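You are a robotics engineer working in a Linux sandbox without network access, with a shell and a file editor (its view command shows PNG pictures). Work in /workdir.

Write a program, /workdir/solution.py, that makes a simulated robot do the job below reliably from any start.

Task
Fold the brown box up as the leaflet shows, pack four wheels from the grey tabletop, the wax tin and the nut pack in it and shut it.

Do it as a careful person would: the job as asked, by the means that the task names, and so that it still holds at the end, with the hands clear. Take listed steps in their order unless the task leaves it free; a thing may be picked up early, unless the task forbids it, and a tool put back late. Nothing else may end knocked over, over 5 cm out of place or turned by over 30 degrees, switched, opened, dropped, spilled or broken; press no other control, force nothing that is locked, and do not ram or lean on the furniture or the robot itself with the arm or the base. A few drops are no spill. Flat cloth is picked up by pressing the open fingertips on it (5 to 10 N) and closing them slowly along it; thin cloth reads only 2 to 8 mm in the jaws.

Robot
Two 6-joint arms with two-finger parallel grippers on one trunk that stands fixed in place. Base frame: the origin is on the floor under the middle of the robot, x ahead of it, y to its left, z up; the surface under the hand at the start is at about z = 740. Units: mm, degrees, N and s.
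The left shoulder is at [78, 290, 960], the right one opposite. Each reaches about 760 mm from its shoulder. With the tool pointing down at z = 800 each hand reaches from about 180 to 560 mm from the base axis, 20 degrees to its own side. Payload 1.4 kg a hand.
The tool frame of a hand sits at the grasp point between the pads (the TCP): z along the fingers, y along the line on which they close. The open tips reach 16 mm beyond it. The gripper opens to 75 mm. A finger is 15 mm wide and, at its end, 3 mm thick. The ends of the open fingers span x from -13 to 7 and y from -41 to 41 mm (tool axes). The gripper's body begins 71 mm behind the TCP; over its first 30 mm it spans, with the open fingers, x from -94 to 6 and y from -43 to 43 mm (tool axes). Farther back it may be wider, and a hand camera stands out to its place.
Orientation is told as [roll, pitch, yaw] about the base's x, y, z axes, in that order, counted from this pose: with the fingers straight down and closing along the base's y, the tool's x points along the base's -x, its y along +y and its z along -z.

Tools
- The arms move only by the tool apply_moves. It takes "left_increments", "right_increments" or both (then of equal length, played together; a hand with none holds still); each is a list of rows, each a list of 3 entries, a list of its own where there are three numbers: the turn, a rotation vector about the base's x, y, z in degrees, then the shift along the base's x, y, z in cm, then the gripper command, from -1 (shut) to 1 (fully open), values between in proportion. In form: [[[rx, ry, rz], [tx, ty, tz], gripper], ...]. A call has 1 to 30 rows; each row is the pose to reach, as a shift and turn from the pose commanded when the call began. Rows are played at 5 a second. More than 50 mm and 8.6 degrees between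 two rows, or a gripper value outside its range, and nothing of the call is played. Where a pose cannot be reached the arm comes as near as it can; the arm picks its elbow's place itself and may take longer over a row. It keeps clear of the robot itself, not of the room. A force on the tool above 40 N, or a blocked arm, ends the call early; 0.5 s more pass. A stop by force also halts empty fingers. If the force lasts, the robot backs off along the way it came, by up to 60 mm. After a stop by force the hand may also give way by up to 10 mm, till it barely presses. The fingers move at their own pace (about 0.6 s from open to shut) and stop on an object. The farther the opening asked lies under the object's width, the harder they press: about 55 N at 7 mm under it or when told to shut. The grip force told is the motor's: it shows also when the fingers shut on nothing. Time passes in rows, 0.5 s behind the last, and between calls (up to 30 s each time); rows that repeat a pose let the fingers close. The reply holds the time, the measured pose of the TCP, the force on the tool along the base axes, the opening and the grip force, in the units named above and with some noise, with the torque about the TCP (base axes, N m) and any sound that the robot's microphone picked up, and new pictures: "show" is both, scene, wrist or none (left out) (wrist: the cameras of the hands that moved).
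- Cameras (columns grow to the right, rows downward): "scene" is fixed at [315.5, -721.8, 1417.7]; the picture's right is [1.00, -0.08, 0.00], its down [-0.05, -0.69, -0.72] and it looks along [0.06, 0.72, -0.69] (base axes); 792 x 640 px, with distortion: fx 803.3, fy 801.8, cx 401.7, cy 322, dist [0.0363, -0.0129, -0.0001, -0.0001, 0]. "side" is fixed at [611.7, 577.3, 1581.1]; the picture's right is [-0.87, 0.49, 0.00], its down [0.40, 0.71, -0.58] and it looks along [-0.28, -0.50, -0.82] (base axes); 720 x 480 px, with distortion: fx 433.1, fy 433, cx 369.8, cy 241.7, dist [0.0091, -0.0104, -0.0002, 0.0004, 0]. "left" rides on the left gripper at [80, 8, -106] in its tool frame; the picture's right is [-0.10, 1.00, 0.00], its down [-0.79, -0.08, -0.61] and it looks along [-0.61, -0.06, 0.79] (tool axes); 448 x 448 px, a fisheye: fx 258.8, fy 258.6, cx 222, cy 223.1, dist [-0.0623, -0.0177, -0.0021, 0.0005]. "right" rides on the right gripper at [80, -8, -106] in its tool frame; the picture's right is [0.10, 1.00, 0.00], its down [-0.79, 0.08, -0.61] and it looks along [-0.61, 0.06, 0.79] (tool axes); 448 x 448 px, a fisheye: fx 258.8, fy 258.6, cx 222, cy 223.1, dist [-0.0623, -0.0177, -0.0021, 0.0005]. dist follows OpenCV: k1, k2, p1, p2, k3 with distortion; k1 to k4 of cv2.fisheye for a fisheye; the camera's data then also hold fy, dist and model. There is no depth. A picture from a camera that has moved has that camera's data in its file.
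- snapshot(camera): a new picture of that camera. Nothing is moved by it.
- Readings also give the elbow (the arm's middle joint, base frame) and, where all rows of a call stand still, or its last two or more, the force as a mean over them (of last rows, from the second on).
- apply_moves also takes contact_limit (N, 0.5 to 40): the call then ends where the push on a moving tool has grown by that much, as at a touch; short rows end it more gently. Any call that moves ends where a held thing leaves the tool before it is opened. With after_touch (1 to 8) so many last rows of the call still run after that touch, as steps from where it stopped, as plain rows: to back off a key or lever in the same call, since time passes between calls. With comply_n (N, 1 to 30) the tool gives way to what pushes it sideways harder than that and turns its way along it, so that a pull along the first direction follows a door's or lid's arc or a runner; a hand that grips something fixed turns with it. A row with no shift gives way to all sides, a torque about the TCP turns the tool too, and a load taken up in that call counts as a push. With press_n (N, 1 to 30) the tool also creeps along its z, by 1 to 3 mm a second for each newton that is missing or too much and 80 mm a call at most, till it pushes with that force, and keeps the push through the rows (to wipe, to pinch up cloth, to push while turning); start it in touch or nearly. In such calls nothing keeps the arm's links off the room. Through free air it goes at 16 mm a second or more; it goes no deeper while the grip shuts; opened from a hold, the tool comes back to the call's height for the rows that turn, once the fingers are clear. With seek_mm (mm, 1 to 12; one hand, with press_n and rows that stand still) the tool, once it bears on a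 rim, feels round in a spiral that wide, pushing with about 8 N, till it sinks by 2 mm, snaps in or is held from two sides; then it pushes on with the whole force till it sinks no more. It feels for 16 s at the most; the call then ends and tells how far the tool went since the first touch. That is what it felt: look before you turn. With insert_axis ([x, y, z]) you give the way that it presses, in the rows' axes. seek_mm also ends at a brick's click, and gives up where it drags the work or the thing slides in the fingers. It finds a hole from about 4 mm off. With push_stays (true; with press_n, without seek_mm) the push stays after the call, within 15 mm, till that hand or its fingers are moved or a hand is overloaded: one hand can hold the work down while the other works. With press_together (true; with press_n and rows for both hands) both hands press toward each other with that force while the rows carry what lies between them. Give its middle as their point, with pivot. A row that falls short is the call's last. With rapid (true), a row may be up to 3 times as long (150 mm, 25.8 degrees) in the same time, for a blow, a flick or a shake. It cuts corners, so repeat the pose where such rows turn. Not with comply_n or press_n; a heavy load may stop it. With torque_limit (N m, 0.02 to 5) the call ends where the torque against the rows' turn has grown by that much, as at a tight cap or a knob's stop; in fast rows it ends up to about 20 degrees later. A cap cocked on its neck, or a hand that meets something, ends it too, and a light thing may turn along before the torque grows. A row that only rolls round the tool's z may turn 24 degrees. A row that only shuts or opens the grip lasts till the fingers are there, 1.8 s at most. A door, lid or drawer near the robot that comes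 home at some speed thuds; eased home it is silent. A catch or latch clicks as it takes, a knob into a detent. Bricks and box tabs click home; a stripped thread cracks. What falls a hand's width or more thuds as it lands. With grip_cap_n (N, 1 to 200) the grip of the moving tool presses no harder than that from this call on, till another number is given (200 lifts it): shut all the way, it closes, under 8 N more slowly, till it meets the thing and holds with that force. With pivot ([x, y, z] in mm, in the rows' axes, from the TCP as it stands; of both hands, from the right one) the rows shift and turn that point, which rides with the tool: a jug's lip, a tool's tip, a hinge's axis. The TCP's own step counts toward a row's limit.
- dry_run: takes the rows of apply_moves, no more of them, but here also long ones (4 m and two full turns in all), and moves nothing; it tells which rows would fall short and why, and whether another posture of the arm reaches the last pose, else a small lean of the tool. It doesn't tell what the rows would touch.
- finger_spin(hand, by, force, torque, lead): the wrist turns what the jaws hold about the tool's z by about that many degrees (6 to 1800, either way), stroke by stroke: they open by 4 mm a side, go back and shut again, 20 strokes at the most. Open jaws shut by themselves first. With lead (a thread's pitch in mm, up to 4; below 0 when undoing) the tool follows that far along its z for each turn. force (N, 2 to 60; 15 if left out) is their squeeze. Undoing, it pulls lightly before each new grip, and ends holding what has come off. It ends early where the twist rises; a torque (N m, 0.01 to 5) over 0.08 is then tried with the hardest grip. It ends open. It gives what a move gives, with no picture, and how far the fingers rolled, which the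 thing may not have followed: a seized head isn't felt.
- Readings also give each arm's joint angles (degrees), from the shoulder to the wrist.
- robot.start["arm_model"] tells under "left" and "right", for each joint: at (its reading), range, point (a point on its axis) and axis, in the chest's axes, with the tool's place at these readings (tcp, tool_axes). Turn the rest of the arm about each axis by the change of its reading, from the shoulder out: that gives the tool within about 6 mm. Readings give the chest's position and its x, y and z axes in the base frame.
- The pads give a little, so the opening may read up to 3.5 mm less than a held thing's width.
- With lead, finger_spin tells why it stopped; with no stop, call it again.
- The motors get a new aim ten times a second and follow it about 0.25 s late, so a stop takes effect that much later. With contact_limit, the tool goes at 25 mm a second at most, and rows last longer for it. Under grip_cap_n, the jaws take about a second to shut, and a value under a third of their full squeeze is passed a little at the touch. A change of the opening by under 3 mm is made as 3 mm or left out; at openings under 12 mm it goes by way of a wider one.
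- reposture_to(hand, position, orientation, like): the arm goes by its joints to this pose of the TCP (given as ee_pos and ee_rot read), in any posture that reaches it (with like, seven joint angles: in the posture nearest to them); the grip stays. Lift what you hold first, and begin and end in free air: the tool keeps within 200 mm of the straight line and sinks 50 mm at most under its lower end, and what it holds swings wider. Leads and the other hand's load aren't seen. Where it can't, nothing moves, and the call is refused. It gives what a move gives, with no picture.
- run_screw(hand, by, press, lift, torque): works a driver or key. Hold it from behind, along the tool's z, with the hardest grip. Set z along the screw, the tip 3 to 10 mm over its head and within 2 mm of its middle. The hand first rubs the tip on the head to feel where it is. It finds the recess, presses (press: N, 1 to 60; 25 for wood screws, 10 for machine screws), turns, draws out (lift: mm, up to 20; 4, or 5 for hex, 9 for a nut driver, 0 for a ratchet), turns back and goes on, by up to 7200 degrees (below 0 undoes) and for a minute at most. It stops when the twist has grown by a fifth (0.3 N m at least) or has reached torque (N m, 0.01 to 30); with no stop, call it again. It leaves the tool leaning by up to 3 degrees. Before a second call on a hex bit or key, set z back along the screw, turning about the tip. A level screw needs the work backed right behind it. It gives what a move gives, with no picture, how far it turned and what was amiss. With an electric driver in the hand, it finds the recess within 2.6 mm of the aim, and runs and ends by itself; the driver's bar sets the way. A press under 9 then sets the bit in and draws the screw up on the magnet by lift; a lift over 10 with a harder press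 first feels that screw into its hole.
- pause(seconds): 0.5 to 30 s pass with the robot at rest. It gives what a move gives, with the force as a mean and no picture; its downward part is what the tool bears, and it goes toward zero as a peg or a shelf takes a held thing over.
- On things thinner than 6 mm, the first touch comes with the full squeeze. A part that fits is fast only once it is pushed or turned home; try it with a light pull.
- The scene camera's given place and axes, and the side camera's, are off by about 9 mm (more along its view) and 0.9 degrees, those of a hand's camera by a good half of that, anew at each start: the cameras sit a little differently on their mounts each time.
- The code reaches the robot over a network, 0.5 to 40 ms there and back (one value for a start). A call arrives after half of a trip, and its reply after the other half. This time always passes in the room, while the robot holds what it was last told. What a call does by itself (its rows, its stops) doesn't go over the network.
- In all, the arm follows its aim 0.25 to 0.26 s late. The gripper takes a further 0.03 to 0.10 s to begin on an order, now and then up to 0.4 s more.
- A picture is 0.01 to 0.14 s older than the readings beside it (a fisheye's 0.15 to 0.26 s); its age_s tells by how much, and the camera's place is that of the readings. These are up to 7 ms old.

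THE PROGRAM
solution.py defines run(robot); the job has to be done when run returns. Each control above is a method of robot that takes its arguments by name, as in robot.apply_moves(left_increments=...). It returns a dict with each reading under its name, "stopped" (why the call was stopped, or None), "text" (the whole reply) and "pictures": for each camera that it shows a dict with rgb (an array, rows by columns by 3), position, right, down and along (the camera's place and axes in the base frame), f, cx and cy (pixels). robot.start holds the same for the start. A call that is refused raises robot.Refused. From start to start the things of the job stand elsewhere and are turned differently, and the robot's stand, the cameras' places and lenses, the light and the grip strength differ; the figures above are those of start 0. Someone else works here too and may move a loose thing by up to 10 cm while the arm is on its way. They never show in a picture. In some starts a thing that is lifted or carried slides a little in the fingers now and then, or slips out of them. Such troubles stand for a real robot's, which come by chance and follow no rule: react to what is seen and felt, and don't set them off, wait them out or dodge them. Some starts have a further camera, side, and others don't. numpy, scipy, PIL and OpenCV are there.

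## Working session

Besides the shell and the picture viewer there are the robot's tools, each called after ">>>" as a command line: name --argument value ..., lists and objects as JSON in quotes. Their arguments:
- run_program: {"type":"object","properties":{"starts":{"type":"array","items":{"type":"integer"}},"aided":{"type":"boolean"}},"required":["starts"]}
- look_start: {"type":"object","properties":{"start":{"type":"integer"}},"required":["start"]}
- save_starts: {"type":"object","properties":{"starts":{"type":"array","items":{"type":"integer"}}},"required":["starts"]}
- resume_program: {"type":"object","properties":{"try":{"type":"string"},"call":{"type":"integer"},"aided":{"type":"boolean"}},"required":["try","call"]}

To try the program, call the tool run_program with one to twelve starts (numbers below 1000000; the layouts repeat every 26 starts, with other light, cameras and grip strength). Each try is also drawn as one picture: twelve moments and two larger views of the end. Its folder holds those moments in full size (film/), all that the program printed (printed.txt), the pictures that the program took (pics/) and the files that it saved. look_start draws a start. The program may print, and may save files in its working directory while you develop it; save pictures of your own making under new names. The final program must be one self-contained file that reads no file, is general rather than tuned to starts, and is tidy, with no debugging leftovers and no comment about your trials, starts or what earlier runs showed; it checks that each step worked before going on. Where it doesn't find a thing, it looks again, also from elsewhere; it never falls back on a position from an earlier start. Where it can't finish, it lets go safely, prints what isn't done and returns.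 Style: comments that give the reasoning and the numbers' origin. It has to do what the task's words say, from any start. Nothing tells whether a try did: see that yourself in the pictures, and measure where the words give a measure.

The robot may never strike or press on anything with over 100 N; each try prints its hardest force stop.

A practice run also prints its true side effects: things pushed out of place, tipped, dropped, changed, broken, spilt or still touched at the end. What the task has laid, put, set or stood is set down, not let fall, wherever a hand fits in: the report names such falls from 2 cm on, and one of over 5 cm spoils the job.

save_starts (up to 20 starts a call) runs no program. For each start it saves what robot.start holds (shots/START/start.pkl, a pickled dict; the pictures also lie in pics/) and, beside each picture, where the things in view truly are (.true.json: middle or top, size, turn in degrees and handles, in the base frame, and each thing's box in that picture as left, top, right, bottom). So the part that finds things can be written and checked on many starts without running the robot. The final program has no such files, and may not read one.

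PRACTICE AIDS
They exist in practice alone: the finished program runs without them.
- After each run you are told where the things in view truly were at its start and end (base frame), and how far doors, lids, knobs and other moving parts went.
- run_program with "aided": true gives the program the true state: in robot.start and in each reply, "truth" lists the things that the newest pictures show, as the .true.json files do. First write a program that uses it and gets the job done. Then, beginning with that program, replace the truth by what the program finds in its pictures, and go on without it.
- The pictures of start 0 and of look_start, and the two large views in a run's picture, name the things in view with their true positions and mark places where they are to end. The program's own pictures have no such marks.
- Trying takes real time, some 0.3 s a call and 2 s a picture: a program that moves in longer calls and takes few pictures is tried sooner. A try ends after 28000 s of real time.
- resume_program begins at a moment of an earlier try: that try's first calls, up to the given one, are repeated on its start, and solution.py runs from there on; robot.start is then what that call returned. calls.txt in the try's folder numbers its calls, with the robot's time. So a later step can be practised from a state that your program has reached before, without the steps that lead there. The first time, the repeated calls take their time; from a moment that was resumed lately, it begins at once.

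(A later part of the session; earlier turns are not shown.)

```bash
cd /workdir && cat src/c_move.py src/d_work.py
```

```text
# ---------------------------------------------------------------- moving the hands

class Aim:
    """Where a hand is truly to be: a point of the tool at a place, pushing with a force (N) there."""

    def __init__(self, place, rot, opening, point=(0, 0, 0), push=(0, 0, 0)):
        self.place, self.rot, self.opening = A(place, float), rot, opening
        self.point, self.push = A(point, float), A(push, float)

    @property
    def tcp(self):
        return self.place - self.rot @ self.point

    @property
    def balls(self):
        balls = hand_spheres(self.opening)
        return np.c_[balls[:, :3] @ self.rot.T + self.tcp, balls[:, 3]]

    @property
    def lowest(self):
        return (self.balls[:, 2] - self.balls[:, 3]).min()

    def but(self, shift=(0, 0, 0), **changes):
        fields = dict(place=self.place + shift, rot=self.rot, opening=self.opening, point=self.point, push=self.push)
        return Aim(**{**fields, **changes})

    def turned(self, vector, centre):
        swing = turn(vector)
        return self.but(place=centre + swing @ (self.place - centre), rot=swing @ self.rot)

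    def toward(self, goal, share):
        start = self.tcp + self.rot @ goal.point
        return Aim(start + share * (goal.place - start), turn(share * turn_vector(goal.rot @ self.rot.T)) @ self.rot,
                   self.opening + share * (goal.opening - self.opening), goal.point, self.push + share * (goal.push - self.push))


class Arm:
    """Turns true aims into commands: undoes the reading error, and leads by friction and by the push wanted."""

    def __init__(self, hand, belief, reply):
        self.hand, self.belief = hand, belief
        self.restart(reply, reply[hand + "_opening"])

    def restart(self, reply, opening):
        """At the start and after a stop the robot's command is where the arm stands."""
        self.command = read_pose(reply, self.hand)
        self.joints, self.lead = read_joints(reply, self.hand), np.zeros(6)
        self.aim = Aim(*self.true_pose(reply), opening)

    def true_pose(self, reply):
        joints = inverse(self.hand, *read_pose(reply, self.hand))
        joints = read_joints(reply, self.hand) if joints is None else joints
        return forward(self.hand, joints + self.belief.joint_error(self.hand))[:2]

    def joints_for(self, aim):
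        joints = inverse(self.hand, aim.tcp, aim.rot)
        if joint_margin(joints) < -6:
            raise Unfinished(f"the {self.hand} hand does not reach {aim.tcp.round()}")
        return joints - self.belief.joint_error(self.hand)

    def force_for(self, miss):
        """The push that it takes to move the aim's point so much farther against the joints' give."""
        _, _, pivots, axes = forward(self.hand, self.joints)
        levers = np.cross(axes, self.aim.place - pivots)
        return np.linalg.solve(levers.T @ (levers / JOINT_STIFFNESS[:, None]) / 1000, miss)

    def command_for(self, aim, joints):
        self.lead = np.clip(self.lead + 4 * (joints - self.joints), -JOINT_LAG, JOINT_LAG)
        self.joints, self.aim = joints, aim
        _, _, pivots, axes = forward(self.hand, joints + self.belief.joint_error(self.hand))
        torques = rows_dot(np.cross(aim.place - pivots, aim.push), axes) / 1000
        wanted = joints + self.lead + np.degrees(torques / JOINT_STIFFNESS)
        return *forward(self.hand, np.clip(wanted, JOINT_RANGE[:, 0], JOINT_RANGE[:, 1]))[:2], aim.opening


class Hands:
    def __init__(self, robot, belief):
        self.robot, self.belief, self.reply, self.trouble = robot, belief, robot.start, None
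        self.arms = {hand: Arm(hand, belief, self.reply) for hand in SIGN}
        self.stopped, self.clicks = set(), 0

    def aim(self, hand):
        return self.arms[hand].aim

    def place(self, hand, point=(0, 0, 0)):
        """Where that point of the tool truly is now."""
        tcp, rot = self.arms[hand].true_pose(self.reply)
        return tcp + rot @ A(point, float)

    def move(self, paths, speed=60, rest=0, show="none", **options):
        """Take each hand through its aims, in step, at up to speed mm/s. Returns whether nothing stopped them."""
        aims = {hand: [self.aim(hand)] for hand in paths}
        for k in range(max(map(len, paths.values()))):
            legs = {hand: (aims[hand][-1], path[min(k, len(path) - 1)]) for hand, path in paths.items()}
            count = int(np.ceil(max(self.rows_needed(*leg, speed) for leg in legs.values())))
            for hand, (start, goal) in legs.items():
                aims[hand] += [start.toward(goal, i / count) for i in range(1, count + 1)]
        joints = {hand: [self.arms[hand].joints_for(aim) for aim in aims[hand][1:]] for hand in paths}      # all must be in reach
        rows = {hand: list(map(self.arms[hand].command_for, aims[hand][1:], joints[hand])) for hand in paths}
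        return self.play({hand: rows[hand] + rows[hand][-1:] * rest for hand in paths}, show, options)

    @staticmethod
    def rows_needed(start, goal, speed):
        return max(1, np.linalg.norm(goal.tcp - start.tcp) / (speed / 5), np.linalg.norm(goal.push - start.push) / 5,
                   np.linalg.norm(turn_vector(goal.rot @ start.rot.T)) / min(7, speed / 10), abs(goal.opening - start.opening) / 25)

    def play(self, rows, show, options):
        """Send the rows, split so that no step passes 50 mm or 8.6 degrees and no call has over 30."""
        fine, last = {hand: [] for hand in rows}, {hand: self.arms[hand].command for hand in rows}
        for k in range(len(next(iter(rows.values())))):
            steps = {hand: (rows[hand][k][0] - last[hand][0], turn_vector(rows[hand][k][1] @ last[hand][1].T)) for hand in rows}
            parts = 1 + int(max(max(np.linalg.norm(shift) / 45, np.linalg.norm(swing) / 8) for shift, swing in steps.values()))
            for hand, (shift, swing) in steps.items():
                fine[hand] += [(last[hand][0] + shift * i / parts, turn(swing * i / parts) @ last[hand][1], rows[hand][k][2])
                               for i in range(1, parts + 1)]
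                last[hand] = rows[hand][k]
        total = len(next(iter(fine.values())))
        for first in range(0, total, 30):
            call = {}
            for hand in fine:
                tcp, rot = self.arms[hand].command
                call[hand + "_increments"] = [[turn_vector(r @ rot.T).tolist(), ((p - tcp) / 10).tolist(), float(np.clip(w / 37.5 - 1, -1, 1))]
                                              for p, r, w in fine[hand][first:first + 30]]
                self.arms[hand].command = fine[hand][first:first + 30][-1][:2]
            self.reply = self.robot.apply_moves(**call, show=show if first + 30 >= total else "none", **options)
            self.clicks += str(self.reply.get("heard")).count("click")
            short = [line for line in self.reply["text"].splitlines() if "out of reach" in line]
            self.trouble = self.reply["stopped"] or "; ".join(short)
            if self.trouble:
                self.stopped = set(SIGN)
                for hand, arm in self.arms.items():
                    arm.restart(self.reply, fine[hand][first][2] if hand in fine else arm.aim.opening)
                return False
        return True

    def restate(self, hand):
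        """Rows count from the robot's command, which after a stop is known only roughly. A move by the joints,
        in free air and to where the hand is meant to be anyway, sets it exactly."""
        if hand in self.stopped:
            tcp, rot = self.arms[hand].command
            angles = Rotation.from_matrix(rot @ DOWN.T).as_euler("xyz", degrees=True)
            self.reply = self.robot.reposture_to(hand=hand, position=tcp.tolist(), orientation=angles.tolist(), like=self.reply[hand + "_joint angles"])
            self.stopped.remove(hand)

    def look(self, names):
        """New views from these cameras, taken at rest."""
        views = []
        for name in names:
            if name not in self.reply["pictures"]:
                self.reply = {**self.reply, "pictures": {**self.reply["pictures"], **self.robot.snapshot(camera=name)["pictures"]}}
            if name in SIGN:
                self.belief.arm_has_moved(name, read_joints(self.reply, name))
            views.append(self.belief.view(name, self.reply))
        return views


def tool_axes(yaw=0.0, lean=(0, 0)):
    """Fingers down and turned by yaw, then the wrist leant by so many degrees toward +x and +y."""
    return turn([-lean[1], lean[0], 0]) @ turn(yaw * Z) @ DOWN


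# ---------------------------------------------------------------- small moves and looks

TIP = A([0.0, 0.0, 15.7])           # the middle between the fingers' ends, in tool axes
HOME = {"left": A([290.0, 220.0, 960.0]), "right": A([290.0, -380.0, 960.0])}
HOLD = 16.0                         # N on the floor panel; twice what it takes to fold a wall
HAND_BALLS = len(hand_spheres(0)) + 5


def steps(first, last, size=10):
    return np.linspace(first, last, 2 + int(abs(last - first) / size))[1:]


def heading(hand, place):
    """The direction from the shoulder to that place."""
    return np.degrees(np.arctan2(place[1] - 300 * SIGN[hand], place[0] - 60))


def leaning(yaw, lean):
    """Fingers down, the wrist leant toward the camera's side, and all turned by yaw. The jaws stay level."""
    return turn(yaw * Z) @ turn(-lean * Y) @ DOWN


class Worker:
    def __init__(self, robot):
        self.belief = Belief()
        self.hands = Hands(robot, self.belief)
        self.fixed_cameras = [name for name in robot.start["pictures"] if name not in SIGN]
        self.last_out = "right"         # the hand that set out last; the other one may be holding the box for it

    def at(self, place, rot, opening, point=TIP, push=(0, 0, 0), panel="floor", angle=None, folds=()):
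        """An aim given in the flat blank's coordinates, carried along by that panel (folded to that angle)."""
        angles = {**self.belief.angles(), **dict(folds), **({} if angle is None else {panel: angle})}
        axes, shift = panel_frames(angles, *self.belief.box())[panel]
        return Aim(axes @ A(place, float) + shift, axes @ rot, opening, point, axes @ A(push, float))

    def way(self, vector):
        return self.belief.box()[0] @ A(vector, float)

    def angle(self, crease):
        return self.belief.angles()[crease]

    def opening(self, hand):
        return self.hands.reply[hand + "_opening"]

    def miss(self, hand):
        """From where the hand is to where it is meant to be."""
        aim = self.hands.aim(hand)
        return aim.place - self.hands.place(hand, aim.point)

    def tightness(self, hand, aim, obstacles=np.zeros((0, 3)), room=0):
        """How much clearance a pose lacks: to the joints' ends, a stretched elbow, the robot's base (kept clear, by
        the readings, below x = 163 and z = 850), the leaflet's corner of the table, and the obstacles. 0 if all is free."""
        joints = inverse(hand, aim.tcp, aim.rot)
        if joints is None:
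            return 999
        read = joints - self.belief.joint_error(hand)
        x, _, z, radius = arm_spheres(hand, read, aim.opening)[:HAND_BALLS].T
        base = (np.maximum(x - 163, z - 850) - radius).min()
        x, y, z, _ = arm_spheres(hand, joints, aim.opening)[:HAND_BALLS].T
        leaflet = (np.maximum(np.interp(y, [30, 130, 400], [600, 550, 490]) + 0.3 * (z - TABLE) - x, 30 - y) - radius).min()
        gap = (cdist(obstacles, np.c_[x, y, z]) - radius).min(initial=room)
        return np.maximum([3 * (10 - joint_margin(read)), 52 - joints[2], 2 * (15 - base), (10 - leaflet) / 4, 3 * (room - gap)], 0).sum()

    def go(self, hand, *aims, **options):
        self.both({hand: list(aims)}, **options)

    def both(self, paths, yielding=False, **options):
        """Card that yields or snaps through is taken for a lost load or a blow, and stops the call.
        Where that is to be expected, go on from the nearest aim."""
        first = next(iter(paths))
        for _ in range(3):
            if self.hands.move(paths, **options):
                return
            if not (yielding and self.hands.reply["stopped"]):
                break
            done = np.argmin([np.linalg.norm(aim.tcp - self.hands.place(first)) for aim in paths[first]])
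            paths = {hand: path[min(done, len(path) - 1):] for hand, path in paths.items()}
        raise Unfinished("a move was stopped: " + self.hands.trouble)

    def travel(self, hand, goal, *then, height=None, **options):
        """Through free air by the joints, which never leaves the arm's reach. The way arches over the whole box,
        or else up to the height given and as much more as keeps the hand off the card."""
        card, start = rim_points(self.belief.frames()), self.hands.aim(hand)
        height = card[:, 2].max() + 70 if height is None else TABLE + height

        def gap(aim):
            return (cdist(card, aim.balls[:, :3]) - aim.balls[:, 3]).min()

        first, last = self.hands.arms[hand].joints_for(start), self.hands.arms[hand].joints_for(goal)
        route, room = [], min(40, gap(start), gap(goal))
        for share in np.linspace(0, 1, 3 + int(np.abs(last - first).max() / 5))[1:-1]:
            tcp, rot = forward(hand, first + share * (last - first) + self.belief.joint_error(hand))[:2]
            aim = Aim(tcp, rot, start.opening + share * (goal.opening - start.opening))
            lift = max(0, min(height, *(end.tcp[2] + 2 * np.linalg.norm((tcp - end.tcp)[:2]) for end in (start, goal))) - tcp[2])
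            lift += next((more for more in range(0, 130, 10) if gap(aim.but((lift + more) * Z)) >= room - 3), 0)
            while lift > 0 and joint_margin(inverse(hand, tcp + lift * Z, rot)) < 3:
                lift = max(0, lift - 5)
            route.append(aim.but(lift * Z))
        if self.is_home(hand):
            self.last_out = hand
        self.go(hand, *route, goal, *then, speed=200, **options)

    def draw_back(self, hand, distance=50, opening=None):
        """Take the push off, so that the fingers don't shoot ahead, then open to that width and draw back along them."""
        aim = self.hands.aim(hand).but(push=0 * Z)
        if opening is not None:
            self.go(hand, aim, aim, aim.but(opening=opening), rest=2, yielding=True)
            aim = aim.but(opening=opening)
        self.go(hand, aim, aim.but(-distance * aim.rot[:, 2]), speed=120, yielding=True)

    def is_home(self, hand, within=30):
        return np.linalg.norm(self.hands.aim(hand).tcp - HOME[hand]) < within

    def go_home(self, hand):
        if not self.is_home(hand, 1):
            self.travel(hand, Aim(HOME[hand], DOWN, 75), grip_cap_n=200)
        self.hands.restate(hand)

    def withdraw(self, hand, distance=50, opening=None):
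        self.draw_back(hand, distance, opening)
        self.go_home(hand)

    def let_go(self):
        """After a mishap: open a little, draw back along the fingers and go home. The hand that holds the box goes
        last, since card that springs back against a finger would else hang on it."""
        for hand in (self.last_out, OTHER[self.last_out]):
            for _ in range(3):
                try:
                    if not self.is_home(hand):
                        self.draw_back(hand, 60, min(75, self.opening(hand) + 20))
                    self.go_home(hand)
                    break
                except Unfinished as trouble:
                    print(f"while the {hand} hand let go, {trouble}")

    def touch(self, hand, aim):
        """Come down on the aim's place and only then push: a blow at speed would stop the arm."""
        free = aim.but(push=0 * Z)
        self.travel(hand, free.but(70 * Z), free.but(12 * Z))
        self.go(hand, free.but(-4 * Z), speed=20)
        self.go(hand, aim.but(-Z))

    # ----- looking

    def look_from(self, hand, aim, **options):
        self.travel(hand, aim, rest=2, show="wrist", **options)
        return self.hands.look([hand])[0]

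    def look_at(self, hand, target, height=170):
        """Point the fingers at the target from the shoulder's side, as near as the box and the other hand allow."""
        other, yaw = OTHER[hand], heading(hand, target)
        obstacles = np.vstack([rim_points(self.belief.frames()), arm_spheres(other, self.hands.arms[other].joints, 75)[:, :3]])
        aims = [Aim(target, leaning(yaw + more, lean), 75, (height + rise) / cos(lean) * Z)
                for rise in (0, 60, 120) for more in (0, 35, -35) for lean in (22, 8, 35)]
        return self.look_from(hand, min(aims, key=lambda aim: self.tightness(hand, aim, obstacles, 60)))

    def observe(self, hands=(), creases=()):
        """Find the box anew with the fixed cameras and with these hands, which are free; if need be from higher up
        and farther afield. The hands look between the box's middle and the panels whose creases are to be measured.
        Returns the views."""
        panels = [self.at([*PANELS[name].corners.mean(0), 0], DOWN, 0, panel=name).place for name in creases]
        middle = self.belief.box()[1]
        target = middle + 0.7 * (np.mean(panels, 0) - middle) if panels else middle
        for height, distance, angle in ((170, 130, 30), (260, 250, 90)):
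            views = self.hands.look(self.fixed_cameras)
            for hand in hands:
                views.append(self.look_at(hand, target, height))
                self.go_home(hand)
            self.belief.box_may_have_moved(8, 3)
            if self.belief.track(views, creases, distance, angle):
                return views
        raise Unfinished("the box was not found again in the shape that it should have")

    def survey(self):
        """Find the flat blank, and measure each arm's errors on it in three postures."""
        self.both({hand: [Aim([330, s * 150, 980], tool_axes(-s * 20), 75)] for hand, s in SIGN.items()}, speed=150, rest=2, show="both")
        views = self.hands.look(SIGN)
        for view in views:
            self.belief.measure_fingertips(view)
            self.go_home(view.name)
        views += self.hands.look(self.fixed_cameras)
        self.belief.assume_box(400, 0, 0, 30, 6)        # the search goes out from the middle of the table
        if not self.belief.track(views, distance=300, angle=60):
            raise Unfinished("the flat box was not found")
        for hand, s in SIGN.items():
            for place, yaw, lean in (((60, s * 20, 110), -s * 60, (0, 0)), ((50, s * 90, 90), s * 20, (0, s * 25)), ((110, s * 40, 130), 0, (-15, 0))):
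                aim = self.at(place, tool_axes(yaw, lean), 75, (0, 0, 0))
                inward = -turn(heading(hand, aim.place) * Z) @ X
                aims = [aim.but(shift * inward) for shift in range(0, 300, 20)]
                view = self.look_from(hand, min(aims, key=lambda aim: self.tightness(hand, aim)))
                self.belief.measure_fingertips(view)
                self.belief.fit([view])
            self.go_home(hand)
```

```bash
cd /workdir && cat src/e_pack.py src/g_job.py dev/dbg.py
```

```text
# ---------------------------------------------------------------- moving the wheels, the tin and the pack

HOVER = 70 * Z          # a thing lifted so far clears the walls by 20 mm
GRIP_LEAN = 20          # a finger has one straight and one 45 degree edge; leant so, it is narrow both ways
PARKING_LEANS = (GRIP_LEAN, 32, 42, -8)     # more for a thing far off, less for one by the robot's base
# Beside the room that the box sweeps while it is folded, and within easy reach.
PARKING = {"left": [(x, y) for x in range(290, 451, 20) for y in range(240, 401, 20) if x + y / 4 <= 510],
           "right": [(x, y) for x in range(335, 436, 20) for y in range(-490, -409, 20)]}
# In the box (inside: x -73.5 to 77, y +-110): the wings need 6 mm along the sides, the flap 4 mm along the front
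# wall, and a finger 15 mm beside each thing. Name, x, y and the hand's yaw.
PACKING = [("wheel", 38, -58, 0), ("wheel", -28, -58, 0), ("wheel", 38, 58, 0), ("wheel", -28, 58, 0),
           ("wax tin", -25, 0, 90), ("nut pack", 38, 0, 90)]


def gripping(place, yaw, lean, opening):
    """The fingers' ends 9 mm above the underside of a thing that stands there."""
    rot = leaning(yaw, lean)
    return Aim(place, rot, opening, TIP - 9 * rot[2])


def in_the_way(thing):
    x, y, _ = thing.place
    return y < 225 if KINDS[thing.name].hand == "left" else y > np.interp(x, [400, 480], [-380, -420])


class Packer(Worker):
    def __init__(self, robot):
        super().__init__(robot)
        self.tried_grips = []       # a grip that failed is not chosen again while there is another
        self.carried = {}           # for a hand that carries a thing, the grip with which it took it

    def in_box(self, place):
        rot, origin = self.belief.box()
        return (place - origin) @ rot

    def is_inside(self, thing):
        return (np.abs(self.in_box(thing.place)[:2]) < [HALF_X, HALF_Y]).all()

    def sight(self, views, base=TABLE):
        return [thing for view in views for name in KINDS for thing in find_things(view, name, base)]

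    def search(self, hand, enough):
        """Look over that hand's side of the table, from one place after another, till enough is seen."""
        s, things = SIGN[hand], []
        for x, y in ((400, 250 * s - 50), (300, 300 * s - 50), (520, 200 * s - 50), (380, -30), (400, 420 * s)):
            things += self.sight([self.look_at(hand, A([x, y, TABLE]), 220)])
            if not enough(merged(things)):
                things += self.sight(self.hands.look(self.fixed_cameras))
            if enough(merged(things)):
                return merged(things)
        raise Unfinished(f"not all things for the {hand} hand were found")

    def obstacles(self, things, but):
        rims = [thing.rim() for thing in things if np.linalg.norm(thing.place - but.place) > 25]
        return np.vstack([rim_points(self.belief.frames()), *rims])

    def plan_grip(self, thing, things, leans, lengthwise=False):
        """The tightness, yaw and lean of the roomiest grip on a thing."""
        hand, (length, width, _) = KINDS[thing.name].hand, KINDS[thing.name].size
        natural, obstacles = heading(hand, thing.place), self.obstacles(things, thing)
        yaws = np.arange(0, 360, 10) if length == width else thing.yaw + 90 + np.arange(0, 360, 180 if lengthwise else 90)
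        opening = length + 12 if self.is_inside(thing) else 75

        def cost(yaw, lean):
            grip = gripping(thing.place, yaw, lean, opening)
            tight = max(self.tightness(hand, grip, obstacles, 10), self.tightness(hand, grip.but(HOVER)))
            failed = sum(np.linalg.norm(old.place - grip.place) < 15 and np.linalg.norm(old.rot - grip.rot) < 0.4 for old in self.tried_grips)
            return tight + 8 * failed + (1 - cos(yaw - natural)) + abs(lean - GRIP_LEAN) / 10

        return min((cost(yaw, lean), yaw, lean, opening) for yaw in yaws for lean in leans)

    def pick(self, thing, things, leans, lengthwise=False):
        """Hover over a thing, look again and take it. Returns the hand's lean, and its yaw less the thing's."""
        hand, size = KINDS[thing.name].hand, KINDS[thing.name].size
        for _ in range(3):
            _, yaw, lean, opening = self.plan_grip(thing, things, leans, lengthwise)
            seen = self.sight([self.look_from(hand, gripping(thing.place, yaw, lean, opening).but(HOVER), height=100)], thing.place[2])
            near = [other for other in seen if other.name == thing.name and np.linalg.norm(other.place - thing.place) < 40]
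            if not near:
                raise Unfinished(f"the {thing.name} is no longer where it was seen")
            expected, thing, things = thing, merged(near)[0], merged(seen + things)
            swing = 0 if size[0] == size[1] else (thing.yaw - expected.yaw + 90) % 180 - 90
            if np.linalg.norm(thing.place - expected.place) < 15 and abs(swing) < 15 and thing.doubt < 5:
                break
        grip = gripping(thing.place, yaw + swing, lean, opening)
        self.tried_grips.append(grip)
        self.go(hand, grip.but(35 * Z), speed=100)
        self.go(hand, grip, speed=30, rest=1)
        if self.miss(hand)[2] < -5:
            raise Unfinished(f"a finger landed on something beside the {thing.name}")
        self.go(hand, grip.but(opening=0), grip_cap_n=25, rest=5)
        if not size[1] - 7 < self.opening(hand) < size[0] + 3:
            raise Unfinished(f"the {thing.name} is not between the jaws")
        self.carried[hand] = grip.but(opening=0)
        self.go(hand, grip.but(HOVER, opening=0), speed=100)
        if self.opening(hand) < size[1] - 7:
            raise Unfinished(f"the {thing.name} slipped out of the jaws")
        self.tried_grips.pop()
        return lean, yaw + swing - thing.yaw

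    def set_down(self, hand, aim):
        """Lower what the hand holds till it stands, and leave it."""
        self.go(hand, aim.but(HOVER), aim.but(35 * Z), speed=100)
        self.go(hand, aim.but(-2 * Z), speed=30, rest=1)
        free = aim.but(place=self.hands.place(hand, aim.point), opening=self.opening(hand) + 10)
        self.go(hand, free, rest=2)
        del self.carried[hand]
        self.go(hand, free.but(HOVER), speed=100)

    def let_go(self):
        """What a hand still carries goes back where it came from."""
        for hand, grip in list(self.carried.items()):
            try:
                if self.opening(hand) > 15:
                    self.travel(hand, grip.but(HOVER), height=100)
                    self.set_down(hand, grip)
            except Unfinished as trouble:
                print(f"while the {hand} hand put its load back, {trouble}")
        self.carried = {}
        super().let_go()

    def park(self, thing, things):
        """Move a thing to the nearest free place at the side. The pack is left lengthwise between the jaws of an unturned hand."""
        hand, (length, width, _) = KINDS[thing.name].hand, KINDS[thing.name].size
        others = A([other.place for other in things if other is not thing] + [np.zeros(3)])
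        places = np.insert(A(PARKING[hand], float), 2, TABLE, axis=1)
        place = places[np.argmin(np.linalg.norm(places - thing.place, axis=1) + 20 * np.maximum(90 - cdist(places, others).min(1), 0))]
        lean, twist = self.pick(thing, things, PARKING_LEANS)
        best = heading(hand, place) + (0 if length == width or abs(sin(twist)) > 0.7 else 90)
        aims = [gripping(place, best + more, lean, 75) for more in sorted(range(-120, 121, 15), key=abs)]
        aim = min(aims, key=lambda aim: self.tightness(hand, aim, self.obstacles(things, thing), 10)).but(opening=0)
        self.travel(hand, aim.but(HOVER), height=100)
        self.set_down(hand, aim)

    def clear_table(self):
        """Put the things aside that lie where the box is folded, or so far off that the hand must lean to reach them."""
        for hand in SIGN:
            names = [name for name, kind in KINDS.items() if kind.hand == hand]
            for _ in range(12):
                things = self.search(hand, lambda seen: sum(thing.name in names for thing in seen) == sum(KINDS[name].count for name in names))
                awkward = [thing for thing in things if thing.name in names and (in_the_way(thing) or self.plan_grip(thing, [], [GRIP_LEAN], True)[0] > 10)]
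                if not awkward:
                    break
                try:
                    self.park(min(awkward, key=lambda thing: self.plan_grip(thing, things, PARKING_LEANS)[0]), things)
                except Unfinished as trouble:
                    self.recover(trouble)
            else:
                raise Unfinished("the table could not be cleared for folding")
            self.go_home(hand)

    def recover(self, trouble):
        print("trying again, since", trouble)
        self.let_go()

    def contents(self):
        """What lies in the box. Only the hands' cameras look steeply enough over its walls."""
        views = [view for view in self.observe(SIGN) if view.name in SIGN]
        return merged([thing for thing in self.sight(views, TABLE + CARD) if self.is_inside(thing) and thing.doubt < 8])

    def fills(self, thing, place):
        """Whether it lies at that place, and at least 3 mm clear of where the lid's flap and wings come down."""
        rim = self.in_box(thing.rim())
        return (thing.name == place[0] and np.linalg.norm(self.in_box(thing.place)[:2] - place[1:3]) < 14
                and rim[:, 0].min() > -67 and np.abs(rim[:, 1]).max() < 101)

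    def put_in(self, thing, things, place):
        hand, (name, x, y, yaw) = KINDS[thing.name].hand, place
        self.pick(thing, things, [GRIP_LEAN], True)
        aim = gripping(self.at((x, y, CARD), DOWN, 0).place, self.belief.x[YAW] + yaw, GRIP_LEAN, 0)
        view = self.look_from(hand, aim.but(HOVER), height=100)
        self.belief.box_may_have_moved(2, 0.5)
        self.belief.track([view])
        # The thing may have slid in the fingers: aim with its middle as the camera sees it now.
        expected = self.hands.place(hand, aim.point)
        slid = [held.place - expected for held in find_things(view, name, expected[2]) if held.doubt < 4 and np.linalg.norm(held.place - expected) < 20]
        self.set_down(hand, aim.but(place=self.at((x, y, CARD), DOWN, 0).place, point=aim.point + sum(slid[:1], np.zeros(3)) @ aim.rot))

    def pack_next(self, inside, free):
        """First put right what lies astray in the box, else fetch the thing for the first free place."""
        astray = [thing for thing in inside if not any(self.fills(thing, place) for place in PACKING)]
        for thing in astray:
            places = [place for place in free if place[0] == thing.name]
            if places:
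                return self.put_in(thing, inside, min(places, key=lambda place: np.linalg.norm(self.in_box(thing.place)[:2] - place[1:3])))
        name = free[0][0]

        def loose(things):
            return [thing for thing in things if thing.name == name and not self.is_inside(thing)]

        things = self.search(KINDS[name].hand, loose)
        cost, thing = min(((self.plan_grip(thing, things, [GRIP_LEAN], True)[0], thing) for thing in loose(things)), key=lambda pair: pair[0])
        return self.park(thing, things) if cost > 40 else self.put_in(thing, things, free[0])

    def pack(self):
        """One thing after another, till a look into the box shows all six in their places."""
        for _ in range(16):
            inside = self.contents()
            free = [place for place in PACKING if not any(self.fills(thing, place) for thing in inside)]
            if not free:
                return
            try:
                self.pack_next(inside, free)
                for hand in SIGN:
                    self.go_home(hand)
            except Unfinished as trouble:
                self.recover(trouble)
        raise Unfinished("still to be packed: " + ", ".join(place[0] for place in free))


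# ---------------------------------------------------------------- the job

PACKING_PLACE = (370, -20, -40)     # the lid points away from both hands' ways into the box
SHUTTING_PLACE = (425, -25, -116)   # the front wall faces the left hand and the lid the right


class Job(Folder, Packer):
    def attempt(self, step, done, creases=(), tries=4):
        """Do a step, which begins and ends with the hands clear, and look. Do it again while it isn't done."""
        for _ in range(tries):
            if done():
                return
            try:
                step()
            except Unfinished as trouble:
                self.recover(trouble)
            self.observe(SIGN, creases)
        if not done():
            raise Unfinished(f"it did not work in {tries} tries")

    def fold(self, step, least):
        """A step that is to leave these creases folded by at least so much."""
        self.attempt(step, lambda: all(self.angle(name) >= angle for name, angle in least.items()), tuple(least))

    def bring(self, pose):
        self.attempt(lambda: self.move_box(pose), lambda: self.is_near(pose))

    def fold_and_lock_front_wall(self):
        """Pictures don't show whether the tabs are in their slots, but their click does."""
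        self.attempt(self.fold_front_wall, lambda: self.hands.clicks, FRONT_CREASES)
        self.assume_front_wall_rolled()

    def is_shut(self):
        return self.angle("back wall") + self.angle("lid") > 173

    def plan(self):
        """The steps in the leaflet's order."""
        yield "find the flat box", self.survey
        yield "make room for folding", self.clear_table
        yield "slide the flat box into place", lambda: self.attempt(self.drag_blank, lambda: self.is_near(self.lifting_place(), (18, 35, 1)))
        yield "fold the right side up", lambda: self.fold(self.fold_right_side, {"right side": 72, "right back ear": -20})
        yield "fold the left side up", lambda: self.fold(self.fold_left_side, {"left side": 72})
        for side in ("right", "left"):
            yield f"fold the {side} front ear in", lambda side=side: self.fold(lambda: self.fold_ear(side, "front"), {side + " front ear": 80})
        yield "fold and lock the front wall", self.fold_and_lock_front_wall
        for side in ("right", "left"):
            yield f"fold the {side} back ear in", lambda side=side: self.fold(lambda: self.fold_ear(side, "back"), {side + " back ear": 80})
        yield "raise the back wall and the lid", lambda: self.fold(self.raise_lid, {"back wall": 22})
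        for side in ("right", "left"):
            yield f"fold the {side} wing", lambda side=side: self.fold(lambda: self.fold_wing(side), {side + " lid wing": 75})
        yield "fold the lid's flap", lambda: self.fold(self.fold_flap, {"lid flap": 55})
        yield "turn the box for packing", lambda: self.bring(PACKING_PLACE)
        yield "pack the wheels, the wax tin and the nut pack", self.pack
        yield "turn the box for shutting", lambda: self.bring(SHUTTING_PLACE)
        yield "shut the lid", lambda: self.attempt(self.shut_lid, self.is_shut, LID_CREASES)

# ======== dev helpers
import pickle, time, sys, traceback
np.set_printoptions(precision=1, suppress=True, linewidth=200)
SHORT={'right side':'sR','left side':'sL','right front ear':'feR','left front ear':'feL','right back ear':'beR','left back ear':'beL','front wall':'F','wall top':'T','inner wall':'I','back wall':'B','lid':'L','right lid wing':'wR','left lid wing':'wL','lid flap':'fl'}
def finger_edges(opening):
    behind = np.arange(0, 66, 1.5); thick = np.interp(behind, [0, 25, 65], [3, 6.5, 23])
    return np.vstack([np.c_[x + 0 * behind, s * (opening / 2 + y * thick), TIP[2] - behind] for x in (6.7, -13 - behind) for y in (0, 1) for s in (1, -1)])
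def truth(reply):
    out={}
    for t in reply.get('truth',[]):
        if t['name']=='brown box': out['box']=(*t['centre'],(t['yaw']+270)%360-180,t['tilt'])
        elif 'now' in t: out[t['name'][10:]]=t['now']
    T={t['name'][10:]:t for t in reply.get('truth',[])}
    if 'box' in out and not out['box'][4] and 'back wall' not in out:
        Q=turn(out['box'][3]*Z); o=A(out['box'][:3]); loc=lambda p:(A(p)-o)@Q-[81.5,0,.5]
        if 'lid' in T: p=loc(T['lid']['pivot']); out['back wall']=np.degrees(np.arctan2(p[2],p[0]))
    return out
def tstr(reply):
    return ' '.join('%s=%s'%(SHORT.get(k,k), ('%.0f'%v) if k!='box' else ','.join('%.0f'%a for a in v)) for k,v in truth(reply).items() if k=='box' or abs(v)>=1.5 and not(k in QUIET and abs(v-90)<8))
def odd(r):
    return [l[:200] for l in r['text'].split('\n') if l.strip() and not l.startswith(('time','stops so far','left_','right_','left joints','right joints','chest','truth')) and 'png' not in l and 'icture' not in l]
_print=print
def print(*a,loud=False,**k):
    line=' '.join(map(str,a))
    if FAKE or loud or line.startswith(('SAVED','FAILED','ALL DONE','trying','while')): _print(line[:230])
    if not FAKE: open('trace.txt','a').write(line+'\n')
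fmt=lambda v:','.join('%.0f'%x for x in v)
SHARE=[0]; _fit=Belief.fit
def _spyfit(s,v): SHARE[0]=_fit(s,v); return SHARE[0]
Belief.fit=_spyfit
FAULT=None; FAKE=False; QUIET=(); STATE=None; STATES={}; TRACE={}; STOP=None
SKIP=('go','roll','pinch','travel','draw_back','braced','follow','both','touch','withdraw','go_home','look_from','<lambda>','<listcomp>')
class Spy:
    "passes calls on; keeps the newest truth and counts the calls"
    def __init__(s,robot): s.r=robot; s.start=robot.start; s.Refused=robot.Refused; s.t={}; s.things=[]; s.when=None
    def __getattr__(s,name):
        def call(**kw):
            r=getattr(s.r,name)(**kw)
            if r.get('pictures') and r.get('truth'):
                s.t.update(truth(r)); s.things=[t for t in r['truth'] if t['name'] in KINDS]
            return r
        return call
class Dev(Job):
    trace=0
    def __init__(s,robot,state=None):
        robot=robot if FAKE else Spy(robot)
        Job.__init__(s,robot); s.r=robot; s.b=s.belief; s.h=s.hands; s.n=0
        if state:
            s.b.__dict__.update(state['b']); s.__dict__.update(state.get('j',{})); s.h.stopped=set(state.get('stopped',())); s.h.clicks=state.get('clicks',0)
            for h in SIGN:
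                a=s.h.arms[h]; a.command,a.joints,a.lead,d=state[h]; a.aim=Aim(**d)
    def state(s):
        return {'b':s.b.__dict__,'stopped':s.h.stopped,'clicks':s.h.clicks,'j':{k:v for k,v in s.__dict__.items() if k not in('r','b','h','belief','hands','trace','n','tried_grips','carried')},**{h:(a.command,a.joints,a.lead,a.aim.__dict__) for h,a in s.h.arms.items()}}
    def save(s,name):
        if FAKE: return
        s.h.reply=s.r.pause(seconds=0.5); pickle.dump(s.state(),open(name+'.pkl','wb')); open('saved.txt','a').write('SAVED %s t %s\n'%(name,s.h.reply['time']))
    def rep(s,h,tag=''):
        Q,o=s.b.box(); a=s.h.aim(h); r=s.h.reply
        print(tag,h[0],fmt((a.place-o)@Q),'d',fmt((s.h.place(h,a.point)-a.place)@Q),'F',fmt(A(r[h+'_ft_force'])@Q),'w%.0f'%r[h+'_opening'],tstr(r) if r['pictures'] else '', *odd(r))
    def log(s):
        s.n+=1; pickle.dump((s.b.__dict__,s.h.reply),open('log%02d.pkl'%s.n,'wb'))
    def both(s,paths,**kw):
        f=sys._getframe(1)
        while f.f_code.co_name in SKIP: f=f.f_back
        trace=TRACE.get(f.f_code.co_name,s.trace)
        if trace>1 and kw.get('show','none')=='none': kw['show']='scene' if trace==2 else 'both'
        if FAULT and not FAKE and not s.__dict__.get('faulted') and FAULT(s,f,paths): s.faulted=1; raise Unfinished('PROVOKED')
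        err=None
        try: Job.both(s,paths,**kw)
        except Unfinished as e: err=e
        if FAKE:
            s.r.report(s,paths,f)
            if err: raise err
            return
        if trace>1: s.log()
        if trace or err or odd(s.h.reply):
            for h in list(paths)[:1 if trace else 2]: s.rep(h,'  %d %s:%d'%(s.n,f.f_code.co_name[:10],f.f_lineno))
        if err: raise err
    def go_home(s,hand):
        stopped=hand in s.h.stopped
        if stopped and not FAKE:
            s.h.stopped.remove(hand); Job.go_home(s,hand); s.h.stopped.add(hand); m=s.miss(hand)
            if np.linalg.norm(m)>3: print('  resync',hand,m)
        Job.go_home(s,hand)
    def observe(s,*a,**k):
        x=s.b.x.copy(); before=s.b.angles()
        if not FAKE: s.r.t={}; s.h.reply={**s.h.reply,'pictures':{}}
        track=s.b.track
        def spy(views,*aa,**kk):
            if not FAKE:
                s.n+=1; pickle.dump((dict(x=s.b.x,cov=s.b.cov),[{k:v for k,v in w.__dict__.items() if k in('name','picture','joints','opening','mount')} for w in views],s.b.table_colours,s.r.t),open('obs%02d.pkl'%s.n,'wb'))
                return track(views,*aa,**kk)
            return 1
        s.b.track=spy
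        err=None
        try: views=Job.observe(s,*a,**k)
        except Unfinished as e: err=e
        finally: del s.b.track
        if FAKE: return views
        t=s.r.t; an=s.b.angles()
        print(' ',s.n,'OBS',fmt(x[POSE]),'->',fmt(s.b.x[POSE]),'err',s.b.x[POSE]-A(t['box'])[[0,1,3]] if 'box' in t else None,'%.0f%%'%(100*SHARE[0]),
              ' '.join('%s=%.0f/%s'%(SHORT[k],an[k],'%.0f'%t[k] if k in t else '?') for k in an if (k in t and abs(t[k]-an[k])>4) or abs(before[k]-an[k])>4 or k in (a[1] if len(a)>1 else ())))
        if err: raise err
        return views
    def contents(s):
        c=Job.contents(s); print('  inside',[(t.name[:3],fmt(s.in_box(t.place)[:2]),int(t.doubt)) for t in c]); return c
    def pick(s,thing,things,*a):
        if not FAKE: print('  pick',thing.name,fmt(thing.place[:2]),fmt(s.plan_grip(thing,things,*a)))
        return Job.pick(s,thing,things,*a)
    def set_down(s,hand,aim):
        Job.set_down(s,hand,aim); short=0
        if not FAKE: s.h.reply=s.r.apply_moves(**{hand+'_increments':[[[0,0,0],[0,0,0],s.h.aim(hand).opening/37.5-1]]},show='wrist')
        if not FAKE and s.r.things:
            t=min(s.r.things,key=lambda t:np.linalg.norm(A(t['centre'][:2])-aim.place[:2]))
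            print('  set',t['name'],fmt(aim.place[:2]),'err',fmt(A(t['centre'][:2])-aim.place[:2]),'z',t['centre'][2],'tilt',t['tilt'],'short %.1f'%short,'slid',fmt(aim.point-gripping(Z,0,20,0).point))
        return short
def run(robot):
    STATE=pickle.loads(STATES[min(STATES,key=lambda t:abs(t-robot.start['time']))]) if STATES and robot.start['time']>0 else None
    d=Dev(robot,STATE); first=STATE['j']['stage'] if STATE else 0; t0=time.time()
    for i,(name,step) in enumerate(d.plan()):
        if i<first: continue
        if STOP is not None and i>=STOP: break
        d.stage=i
        if i>first: d.save('s%d'%i)
        print('== %d %s (real %.0f)'%(i,name,time.time()-t0))
        try: step()
        except Unfinished as e:
            print('FAILED',name,e); d.let_go(); return
        except Exception:
            print(traceback.format_exc()[-220:],loud=True); print(traceback.format_exc()); print('FAILED',name); return
        if i==0 and not FAKE: print('  box',d.b.x[POSE],'true',d.r.t.get('box'),'errors',d.b.joint_error('left'),d.b.joint_error('right'))
    d.stage=i+(STOP is None); d.save('s%d'%d.stage); print('ALL DONE',d.h.reply['time'])
```

```bash
cd /workdir && sed -n 1,250p src/f_fold.py
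```

```text
# ---------------------------------------------------------------- folding

WORK_PLACE = (385, -55, 0)          # x, y, yaw: both hands reach all round a box here, and stay clear of the leaflet
FRONT_PLACE = (430, -70, -50)       # the front wall faces the left hand
WRIST_TILT = {"left": 28, "right": 14}      # toward the robot: lets the wrist lean far over the box


def easy_axes(hand, place, yaw=0.0, outward=0.0):
    """Fingers down, but leant toward the shoulder where the arm would else be stretched out."""
    inward = unit([60 - place[0], 300 * SIGN[hand] - place[1]])
    for lean in range(0, 50, 5):
        rot = tool_axes(yaw, lean * inward + [0, SIGN[hand] * outward])
        joints = inverse(hand, place - rot @ TIP, rot)
        if joints is not None and joints[2] > 45:
            break
    return rot


class Folder(Worker):
    def press(self, hand, x, y, force=HOLD):
        """Hold the box down with shut fingers."""
        spot = self.at((x, y, CARD), DOWN, 0, push=-force * Z)
        spot = spot.but(rot=easy_axes(hand, spot.place, outward=22))
        self.touch(hand, spot.but(point=TIP + X * (6.7 if spot.rot[2, 0] < 0 else -13)))

    def braced(self, hand, *aims, hold=-HOLD * Z, **options):
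        """Move one hand while the other, which holds the box, leans against its push."""
        holder = self.hands.aim(OTHER[hand])
        paths = {hand: list(aims)}
        if hold is not None:
            paths[OTHER[hand]] = [holder.but(push=hold - aim.push * [1, 1, 0]) for aim in aims]
        self.both(paths, **options)

    def follow(self, hand, aims, most=14, ways=(1, 1, 1), **options):
        """Go through the aims against springy card, adding to their push what each miss shows to be lacking,
        along those of the base's axes that are given."""
        extra = np.zeros(3)
        for aim in aims:
            for _ in range(4):
                push = aim.push + extra
                push *= min(1, most / (np.linalg.norm(push) + 1e-9))
                self.braced(hand, aim.but(push=push), yielding=True, **options)
                miss = self.miss(hand) * ways
                extra = push - aim.push + np.clip(0.7 * self.hands.arms[hand].force_for(miss) * ways, -2, 2)
                if np.linalg.norm(miss) < 6:
                    break

    def check_hold(self, hand, what, thickness=CARD):
        if not 0.3 * thickness < self.opening(hand) < thickness + 3:
            raise Unfinished(f"the {hand} hand does not hold the {what}")

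    def relax(self, hand, push=0 * Z, **options):
        """Take the place where the hand has come to rest as its aim, so that it no longer strains the box."""
        aim = self.hands.aim(hand)
        self.go(hand, aim.but(place=self.hands.place(hand, aim.point), push=push), **options)

    def pinch(self, hand, what, thickness=CARD, relax=True):
        self.go(hand, self.hands.aim(hand).but(opening=0), rest=3, yielding=True)
        self.check_hold(hand, what, thickness)
        if relax:
            self.relax(hand)

    def roll(self, hand, crease, end, push=-3 * Z, **options):
        """Swing the pinched card about its crease. The slight push keeps the crease on the table."""
        (axes, shift), start = self.belief.frames()[crease], self.angle(crease)
        axis, pivot = axes @ PANELS[crease].axis, axes @ PANELS[crease].pivot + shift
        aim = self.hands.aim(hand).but(push=push)
        self.go(hand, *[aim.turned(axis * (angle - start), pivot) for angle in steps(start, end)], **options)
        self.check_hold(hand, crease)
        self.belief.assume_crease(crease, end, 3)

    # ----- moving the box

    def is_near(self, pose, within=(18, 18, 5)):
        return (np.abs(self.belief.x[POSE] - pose) < within).all()

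    def lifting_place(self):
        """Where the right hand reaches the flat blank's back ear and also, clear of the robot's base, the middle of its side."""
        yaw = self.belief.x[YAW]
        return A([np.interp(yaw, [-32, -5, 14], [440, 378, 336]), -45, yaw])

    def carry_box(self, hand, pose, push=0 * Z):
        """Slide the box to that x, y and yaw with the hand that holds it."""
        change = pose - self.belief.x[POSE]
        aim, middle = self.hands.aim(hand).but(push=push), self.belief.box()[1]
        self.go(hand, *[aim.turned(change[2] * share * Z, middle).but(share * change * [1, 1, 0]) for share in steps(0, 1, 0.13)], rest=1)
        self.belief.x[POSE] += change

    def drag_blank(self):
        """The open fingertips hold better on the card than the card on the table (friction 0.7), so they can slide it."""
        middle = self.at((55, 0, CARD), DOWN, 75).place        # about the centre of its weight
        hand = "right" if middle[1] < 0 else "left"
        spot = Aim(middle, leaning(heading(hand, middle), 15), 75, TIP + 6.7 * X, -9 * Z)
        way = self.lifting_place() - self.belief.x[POSE]
        self.touch(hand, spot)
        self.carry_box(hand, self.belief.x[POSE] + way, spot.push + 0.7 * 9 * unit(way))
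        self.relax(hand, spot.push)
        self.withdraw(hand)

    def tip_box(self, hand, angle, x):
        """Pitch the box about a line across it, by the pinched wall. Returns the aims that lower it again."""
        aim = self.hands.aim(hand).but(push=0 * Z)
        aims = [aim.turned(self.way(Y) * a, self.at((x, 0, 0), DOWN, 0).place) for a in np.linspace(0, angle, 4)]
        self.go(hand, *aims, rest=1)
        return aims[::-1]

    def hold_front(self, flipped, y, height=16, lean=0):
        """The double front wall is a rigid handle for the whole box. The wrist's range lets the left hand
        hold it at yaws of 60 to -55 degrees, and flipped at -20 to -200."""
        grip = self.at((-HALF_X + CARD, y, height), tool_axes(90 if flipped else -90, (0, lean)), 40)
        self.travel("left", grip.but(70 * Z), grip.but(40 * Z), height=125)
        self.go("left", grip)
        self.pinch("left", "front wall", 10)

    def take_box_to(self, pose):
        """Bring the box there and go on holding it, bearing down as if on the floor panel behind the front wall."""
        if self.belief.x[YAW] > -30:
            self.hold_front(False, 25)
            self.carry_box("left", (350, 15, -50))
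            self.withdraw("left", 70, 35)
            self.observe(["left"])
        self.hold_front(True, -68)
        self.carry_box("left", pose)
        self.observe(["right"])

    def bear_down(self):
        """The hand on the front wall presses as if on the floor panel behind it."""
        aim, spot = self.hands.aim("left"), self.at((-35, -25, 16), DOWN, 0).place
        self.go("left", aim.but(place=spot, point=(spot - aim.tcp) @ aim.rot, push=-HOLD * Z))

    # ----- the sides

    def side_pinch(self, side, angle, opening, x=0, depth=25, tilt=None):
        """The fingers astride a side wall, their ends so far down from its upper edge."""
        s = SIGN[side]
        rot = turn(-s * 90 * X) @ turn(-(WRIST_TILT[side] if tilt is None else tilt) * Y) @ DOWN
        return self.at((x, s * (HALF_Y + WALL - depth), CARD / 2), rot, opening, panel=side + " side", angle=angle)

    def take_side(self, side, **where):
        self.travel(side, self.side_pinch(side, None, 36, depth=-25, **where))
        astride = self.side_pinch(side, None, 36, **where)
        self.go(side, astride.but(max(0, TABLE + 6 - astride.lowest) * Z), speed=40)
        self.pinch(side, side + " side")

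    def hold_right_side(self):
        """Pinch the right side, and slide the box to the work place by it."""
        self.take_side("right")
        if not self.is_near(WORK_PLACE):
            self.roll("right", "right side", 85, 0 * Z)
            self.carry_box("right", WORK_PLACE)
            self.observe(["left"])

    def return_to_work_place(self):
        if not self.is_near(WORK_PLACE, (40, 40, 12)):
            self.hold_right_side()
            self.withdraw("right", opening=30)
            self.observe(SIGN)

    def set_side(self, side):
        """Card keeps about 0.6 of the angle to which it was held, so the wall is folded over till its ears touch."""
        self.roll(side, side + " side", 140, rest=40)
        self.roll(side, side + " side", 85, 0 * Z)
        self.withdraw(side, opening=30)
        self.belief.assume_crease(side + " side", 82, 3)

    def lift_back_ear(self):
        """No finger gets under flat card. But a finger's corner, pushed on the cut edge of the small
        back ear, lifts it by friction; the ear then stays up by some 20 degrees."""
        rot = turn(14.6 * Z) @ turn(12 * X) @ turn(-5 * Y) @ DOWN        # one corner of one finger leads
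        corner, edge, out = A([6.7, -20, 15.7]), A([124.2, -154, 0]), A([0.447, -0.894, 0])

        def on_ear(gap, push, angle=0, rise=0):
            aim = self.at(edge + gap * out, DOWN, 40, corner, push, "right back ear", angle)
            return aim.but(rise * Z, rot=self.way(rot))

        self.travel("right", on_ear(10, 0 * Z, rise=40), on_ear(6, 0 * Z, rise=8))
        self.go("right", on_ear(3, -Z), speed=25)
        self.go("right", on_ear(-3, -5.5 * out - Z), speed=10)
        self.go("right", *[on_ear(-3, -5.5 * out + Z * min(2, a / 12), a, 1.5 + min(4, a / 6)) for a in steps(0, 48, 8)], speed=50, rest=8)
        self.go("right", self.hands.aim("right").but(self.way([6, -25, -5]), push=0 * Z))
        self.belief.assume_crease("right back ear", 20, 8)

    def raise_right_side(self):
        """The lower finger goes under the raised ear. Shutting the jaws on it swings the side up."""
        rot, corner = turn(45 * X) @ DOWN, A([6.7, -27.5, 15.7])
        self.travel("right", self.at((104, -178, 30), rot, 55, corner), self.at((104, -170, 6), rot, 55, corner), height=40)
        self.go("right", self.at((104, -146, 5), rot, 55, corner), speed=30)
        self.go("right", self.at((104, -142, 7), rot, 40, A([6.7, -20, 15.7])), self.side_pinch("right", 45, 0, 111, 22, 0), speed=30, yielding=True)
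        self.pinch("right", "right back ear")
        self.belief.assume_crease("right side", 45, 6)
        self.withdraw("left")
        self.roll("right", "right side", 90, rest=8)
        self.roll("right", "right side", 50, 0 * Z)
        self.draw_back("right", opening=30)
        self.belief.assume_crease("right side", 45, 6)
        self.belief.assume_crease("right back ear", 5, 8)

    def fold_right_side(self):
        if self.angle("right side") < 25:
            self.press("left", 0, 20)
            if self.angle("right back ear") < 15:
                self.lift_back_ear()
            self.raise_right_side()
            self.observe(["right"], ["right side"])
        self.hold_right_side()
        self.set_side("right")

    def raise_left_side(self):
        """The right hand tips the blank's front up, so that the left hand's lower finger gets under the left side."""
        self.hold_right_side()
        lower = self.tip_box("right", 10, 150)
        rot, corner = self.way(np.eye(3)).T @ self.side_pinch("left", 45, 0).rot, A([6.7, 37.5, 15.7])
        self.travel("left", self.at((-45, 215, 60), rot, 75, corner), self.at((-45, 190, 7), rot, 75, corner))
        self.go("left", self.at((-45, 140, 6), rot, 75, corner))
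        self.go("right", *lower)
        self.go("left", self.side_pinch("left", 45, 0, -35), speed=30, yielding=True)
        self.pinch("left", "left side")
        self.withdraw("right", opening=30)
        self.belief.assume_crease("left side", 45, 6)

    def fold_left_side(self):
        if self.angle("left side") < 25:
            self.raise_left_side()
        else:
            self.take_side("left")
        self.set_side("left")

    # ----- the ears

    def fold_ear(self, side, end):
        """The inner finger sweeps the ear round, then the jaws fold it nearly flat against its wall."""
        s, name = SIGN[side], f"{side} {end} ear"
        ahead = 1 if end == "back" else -1
        if end == "front":
            self.return_to_work_place()
        elif not self.is_near((345, -85, 0), (25, 25, 8)):
            self.hold_front(False, 25)
            self.carry_box("left", (345, -85, 0))
            self.withdraw("left", 70, 35)
            self.observe(SIGN)
        rot = self.side_pinch(side, None, 0, tilt=10 if end == "back" else 5).rot

        def against(angle, opening, gap=0, force=0):
            # A finger touches the ear's upper edge 15 mm behind its end, with its straight or its sloping side.
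            # Nearer the crease than 40 mm, it would fold the softened wall instead.
            point = (6.7 if end == "back" else -28, -s * (opening / 2 + 2), 0.7)
            reach = np.interp(angle, [90, 140], [40, 44 if end == "back" else 50])
            aim = self.at((ahead * (78.5 + reach), s * 159, -2 - gap), DOWN, opening, point, panel=name, angle=angle)
```

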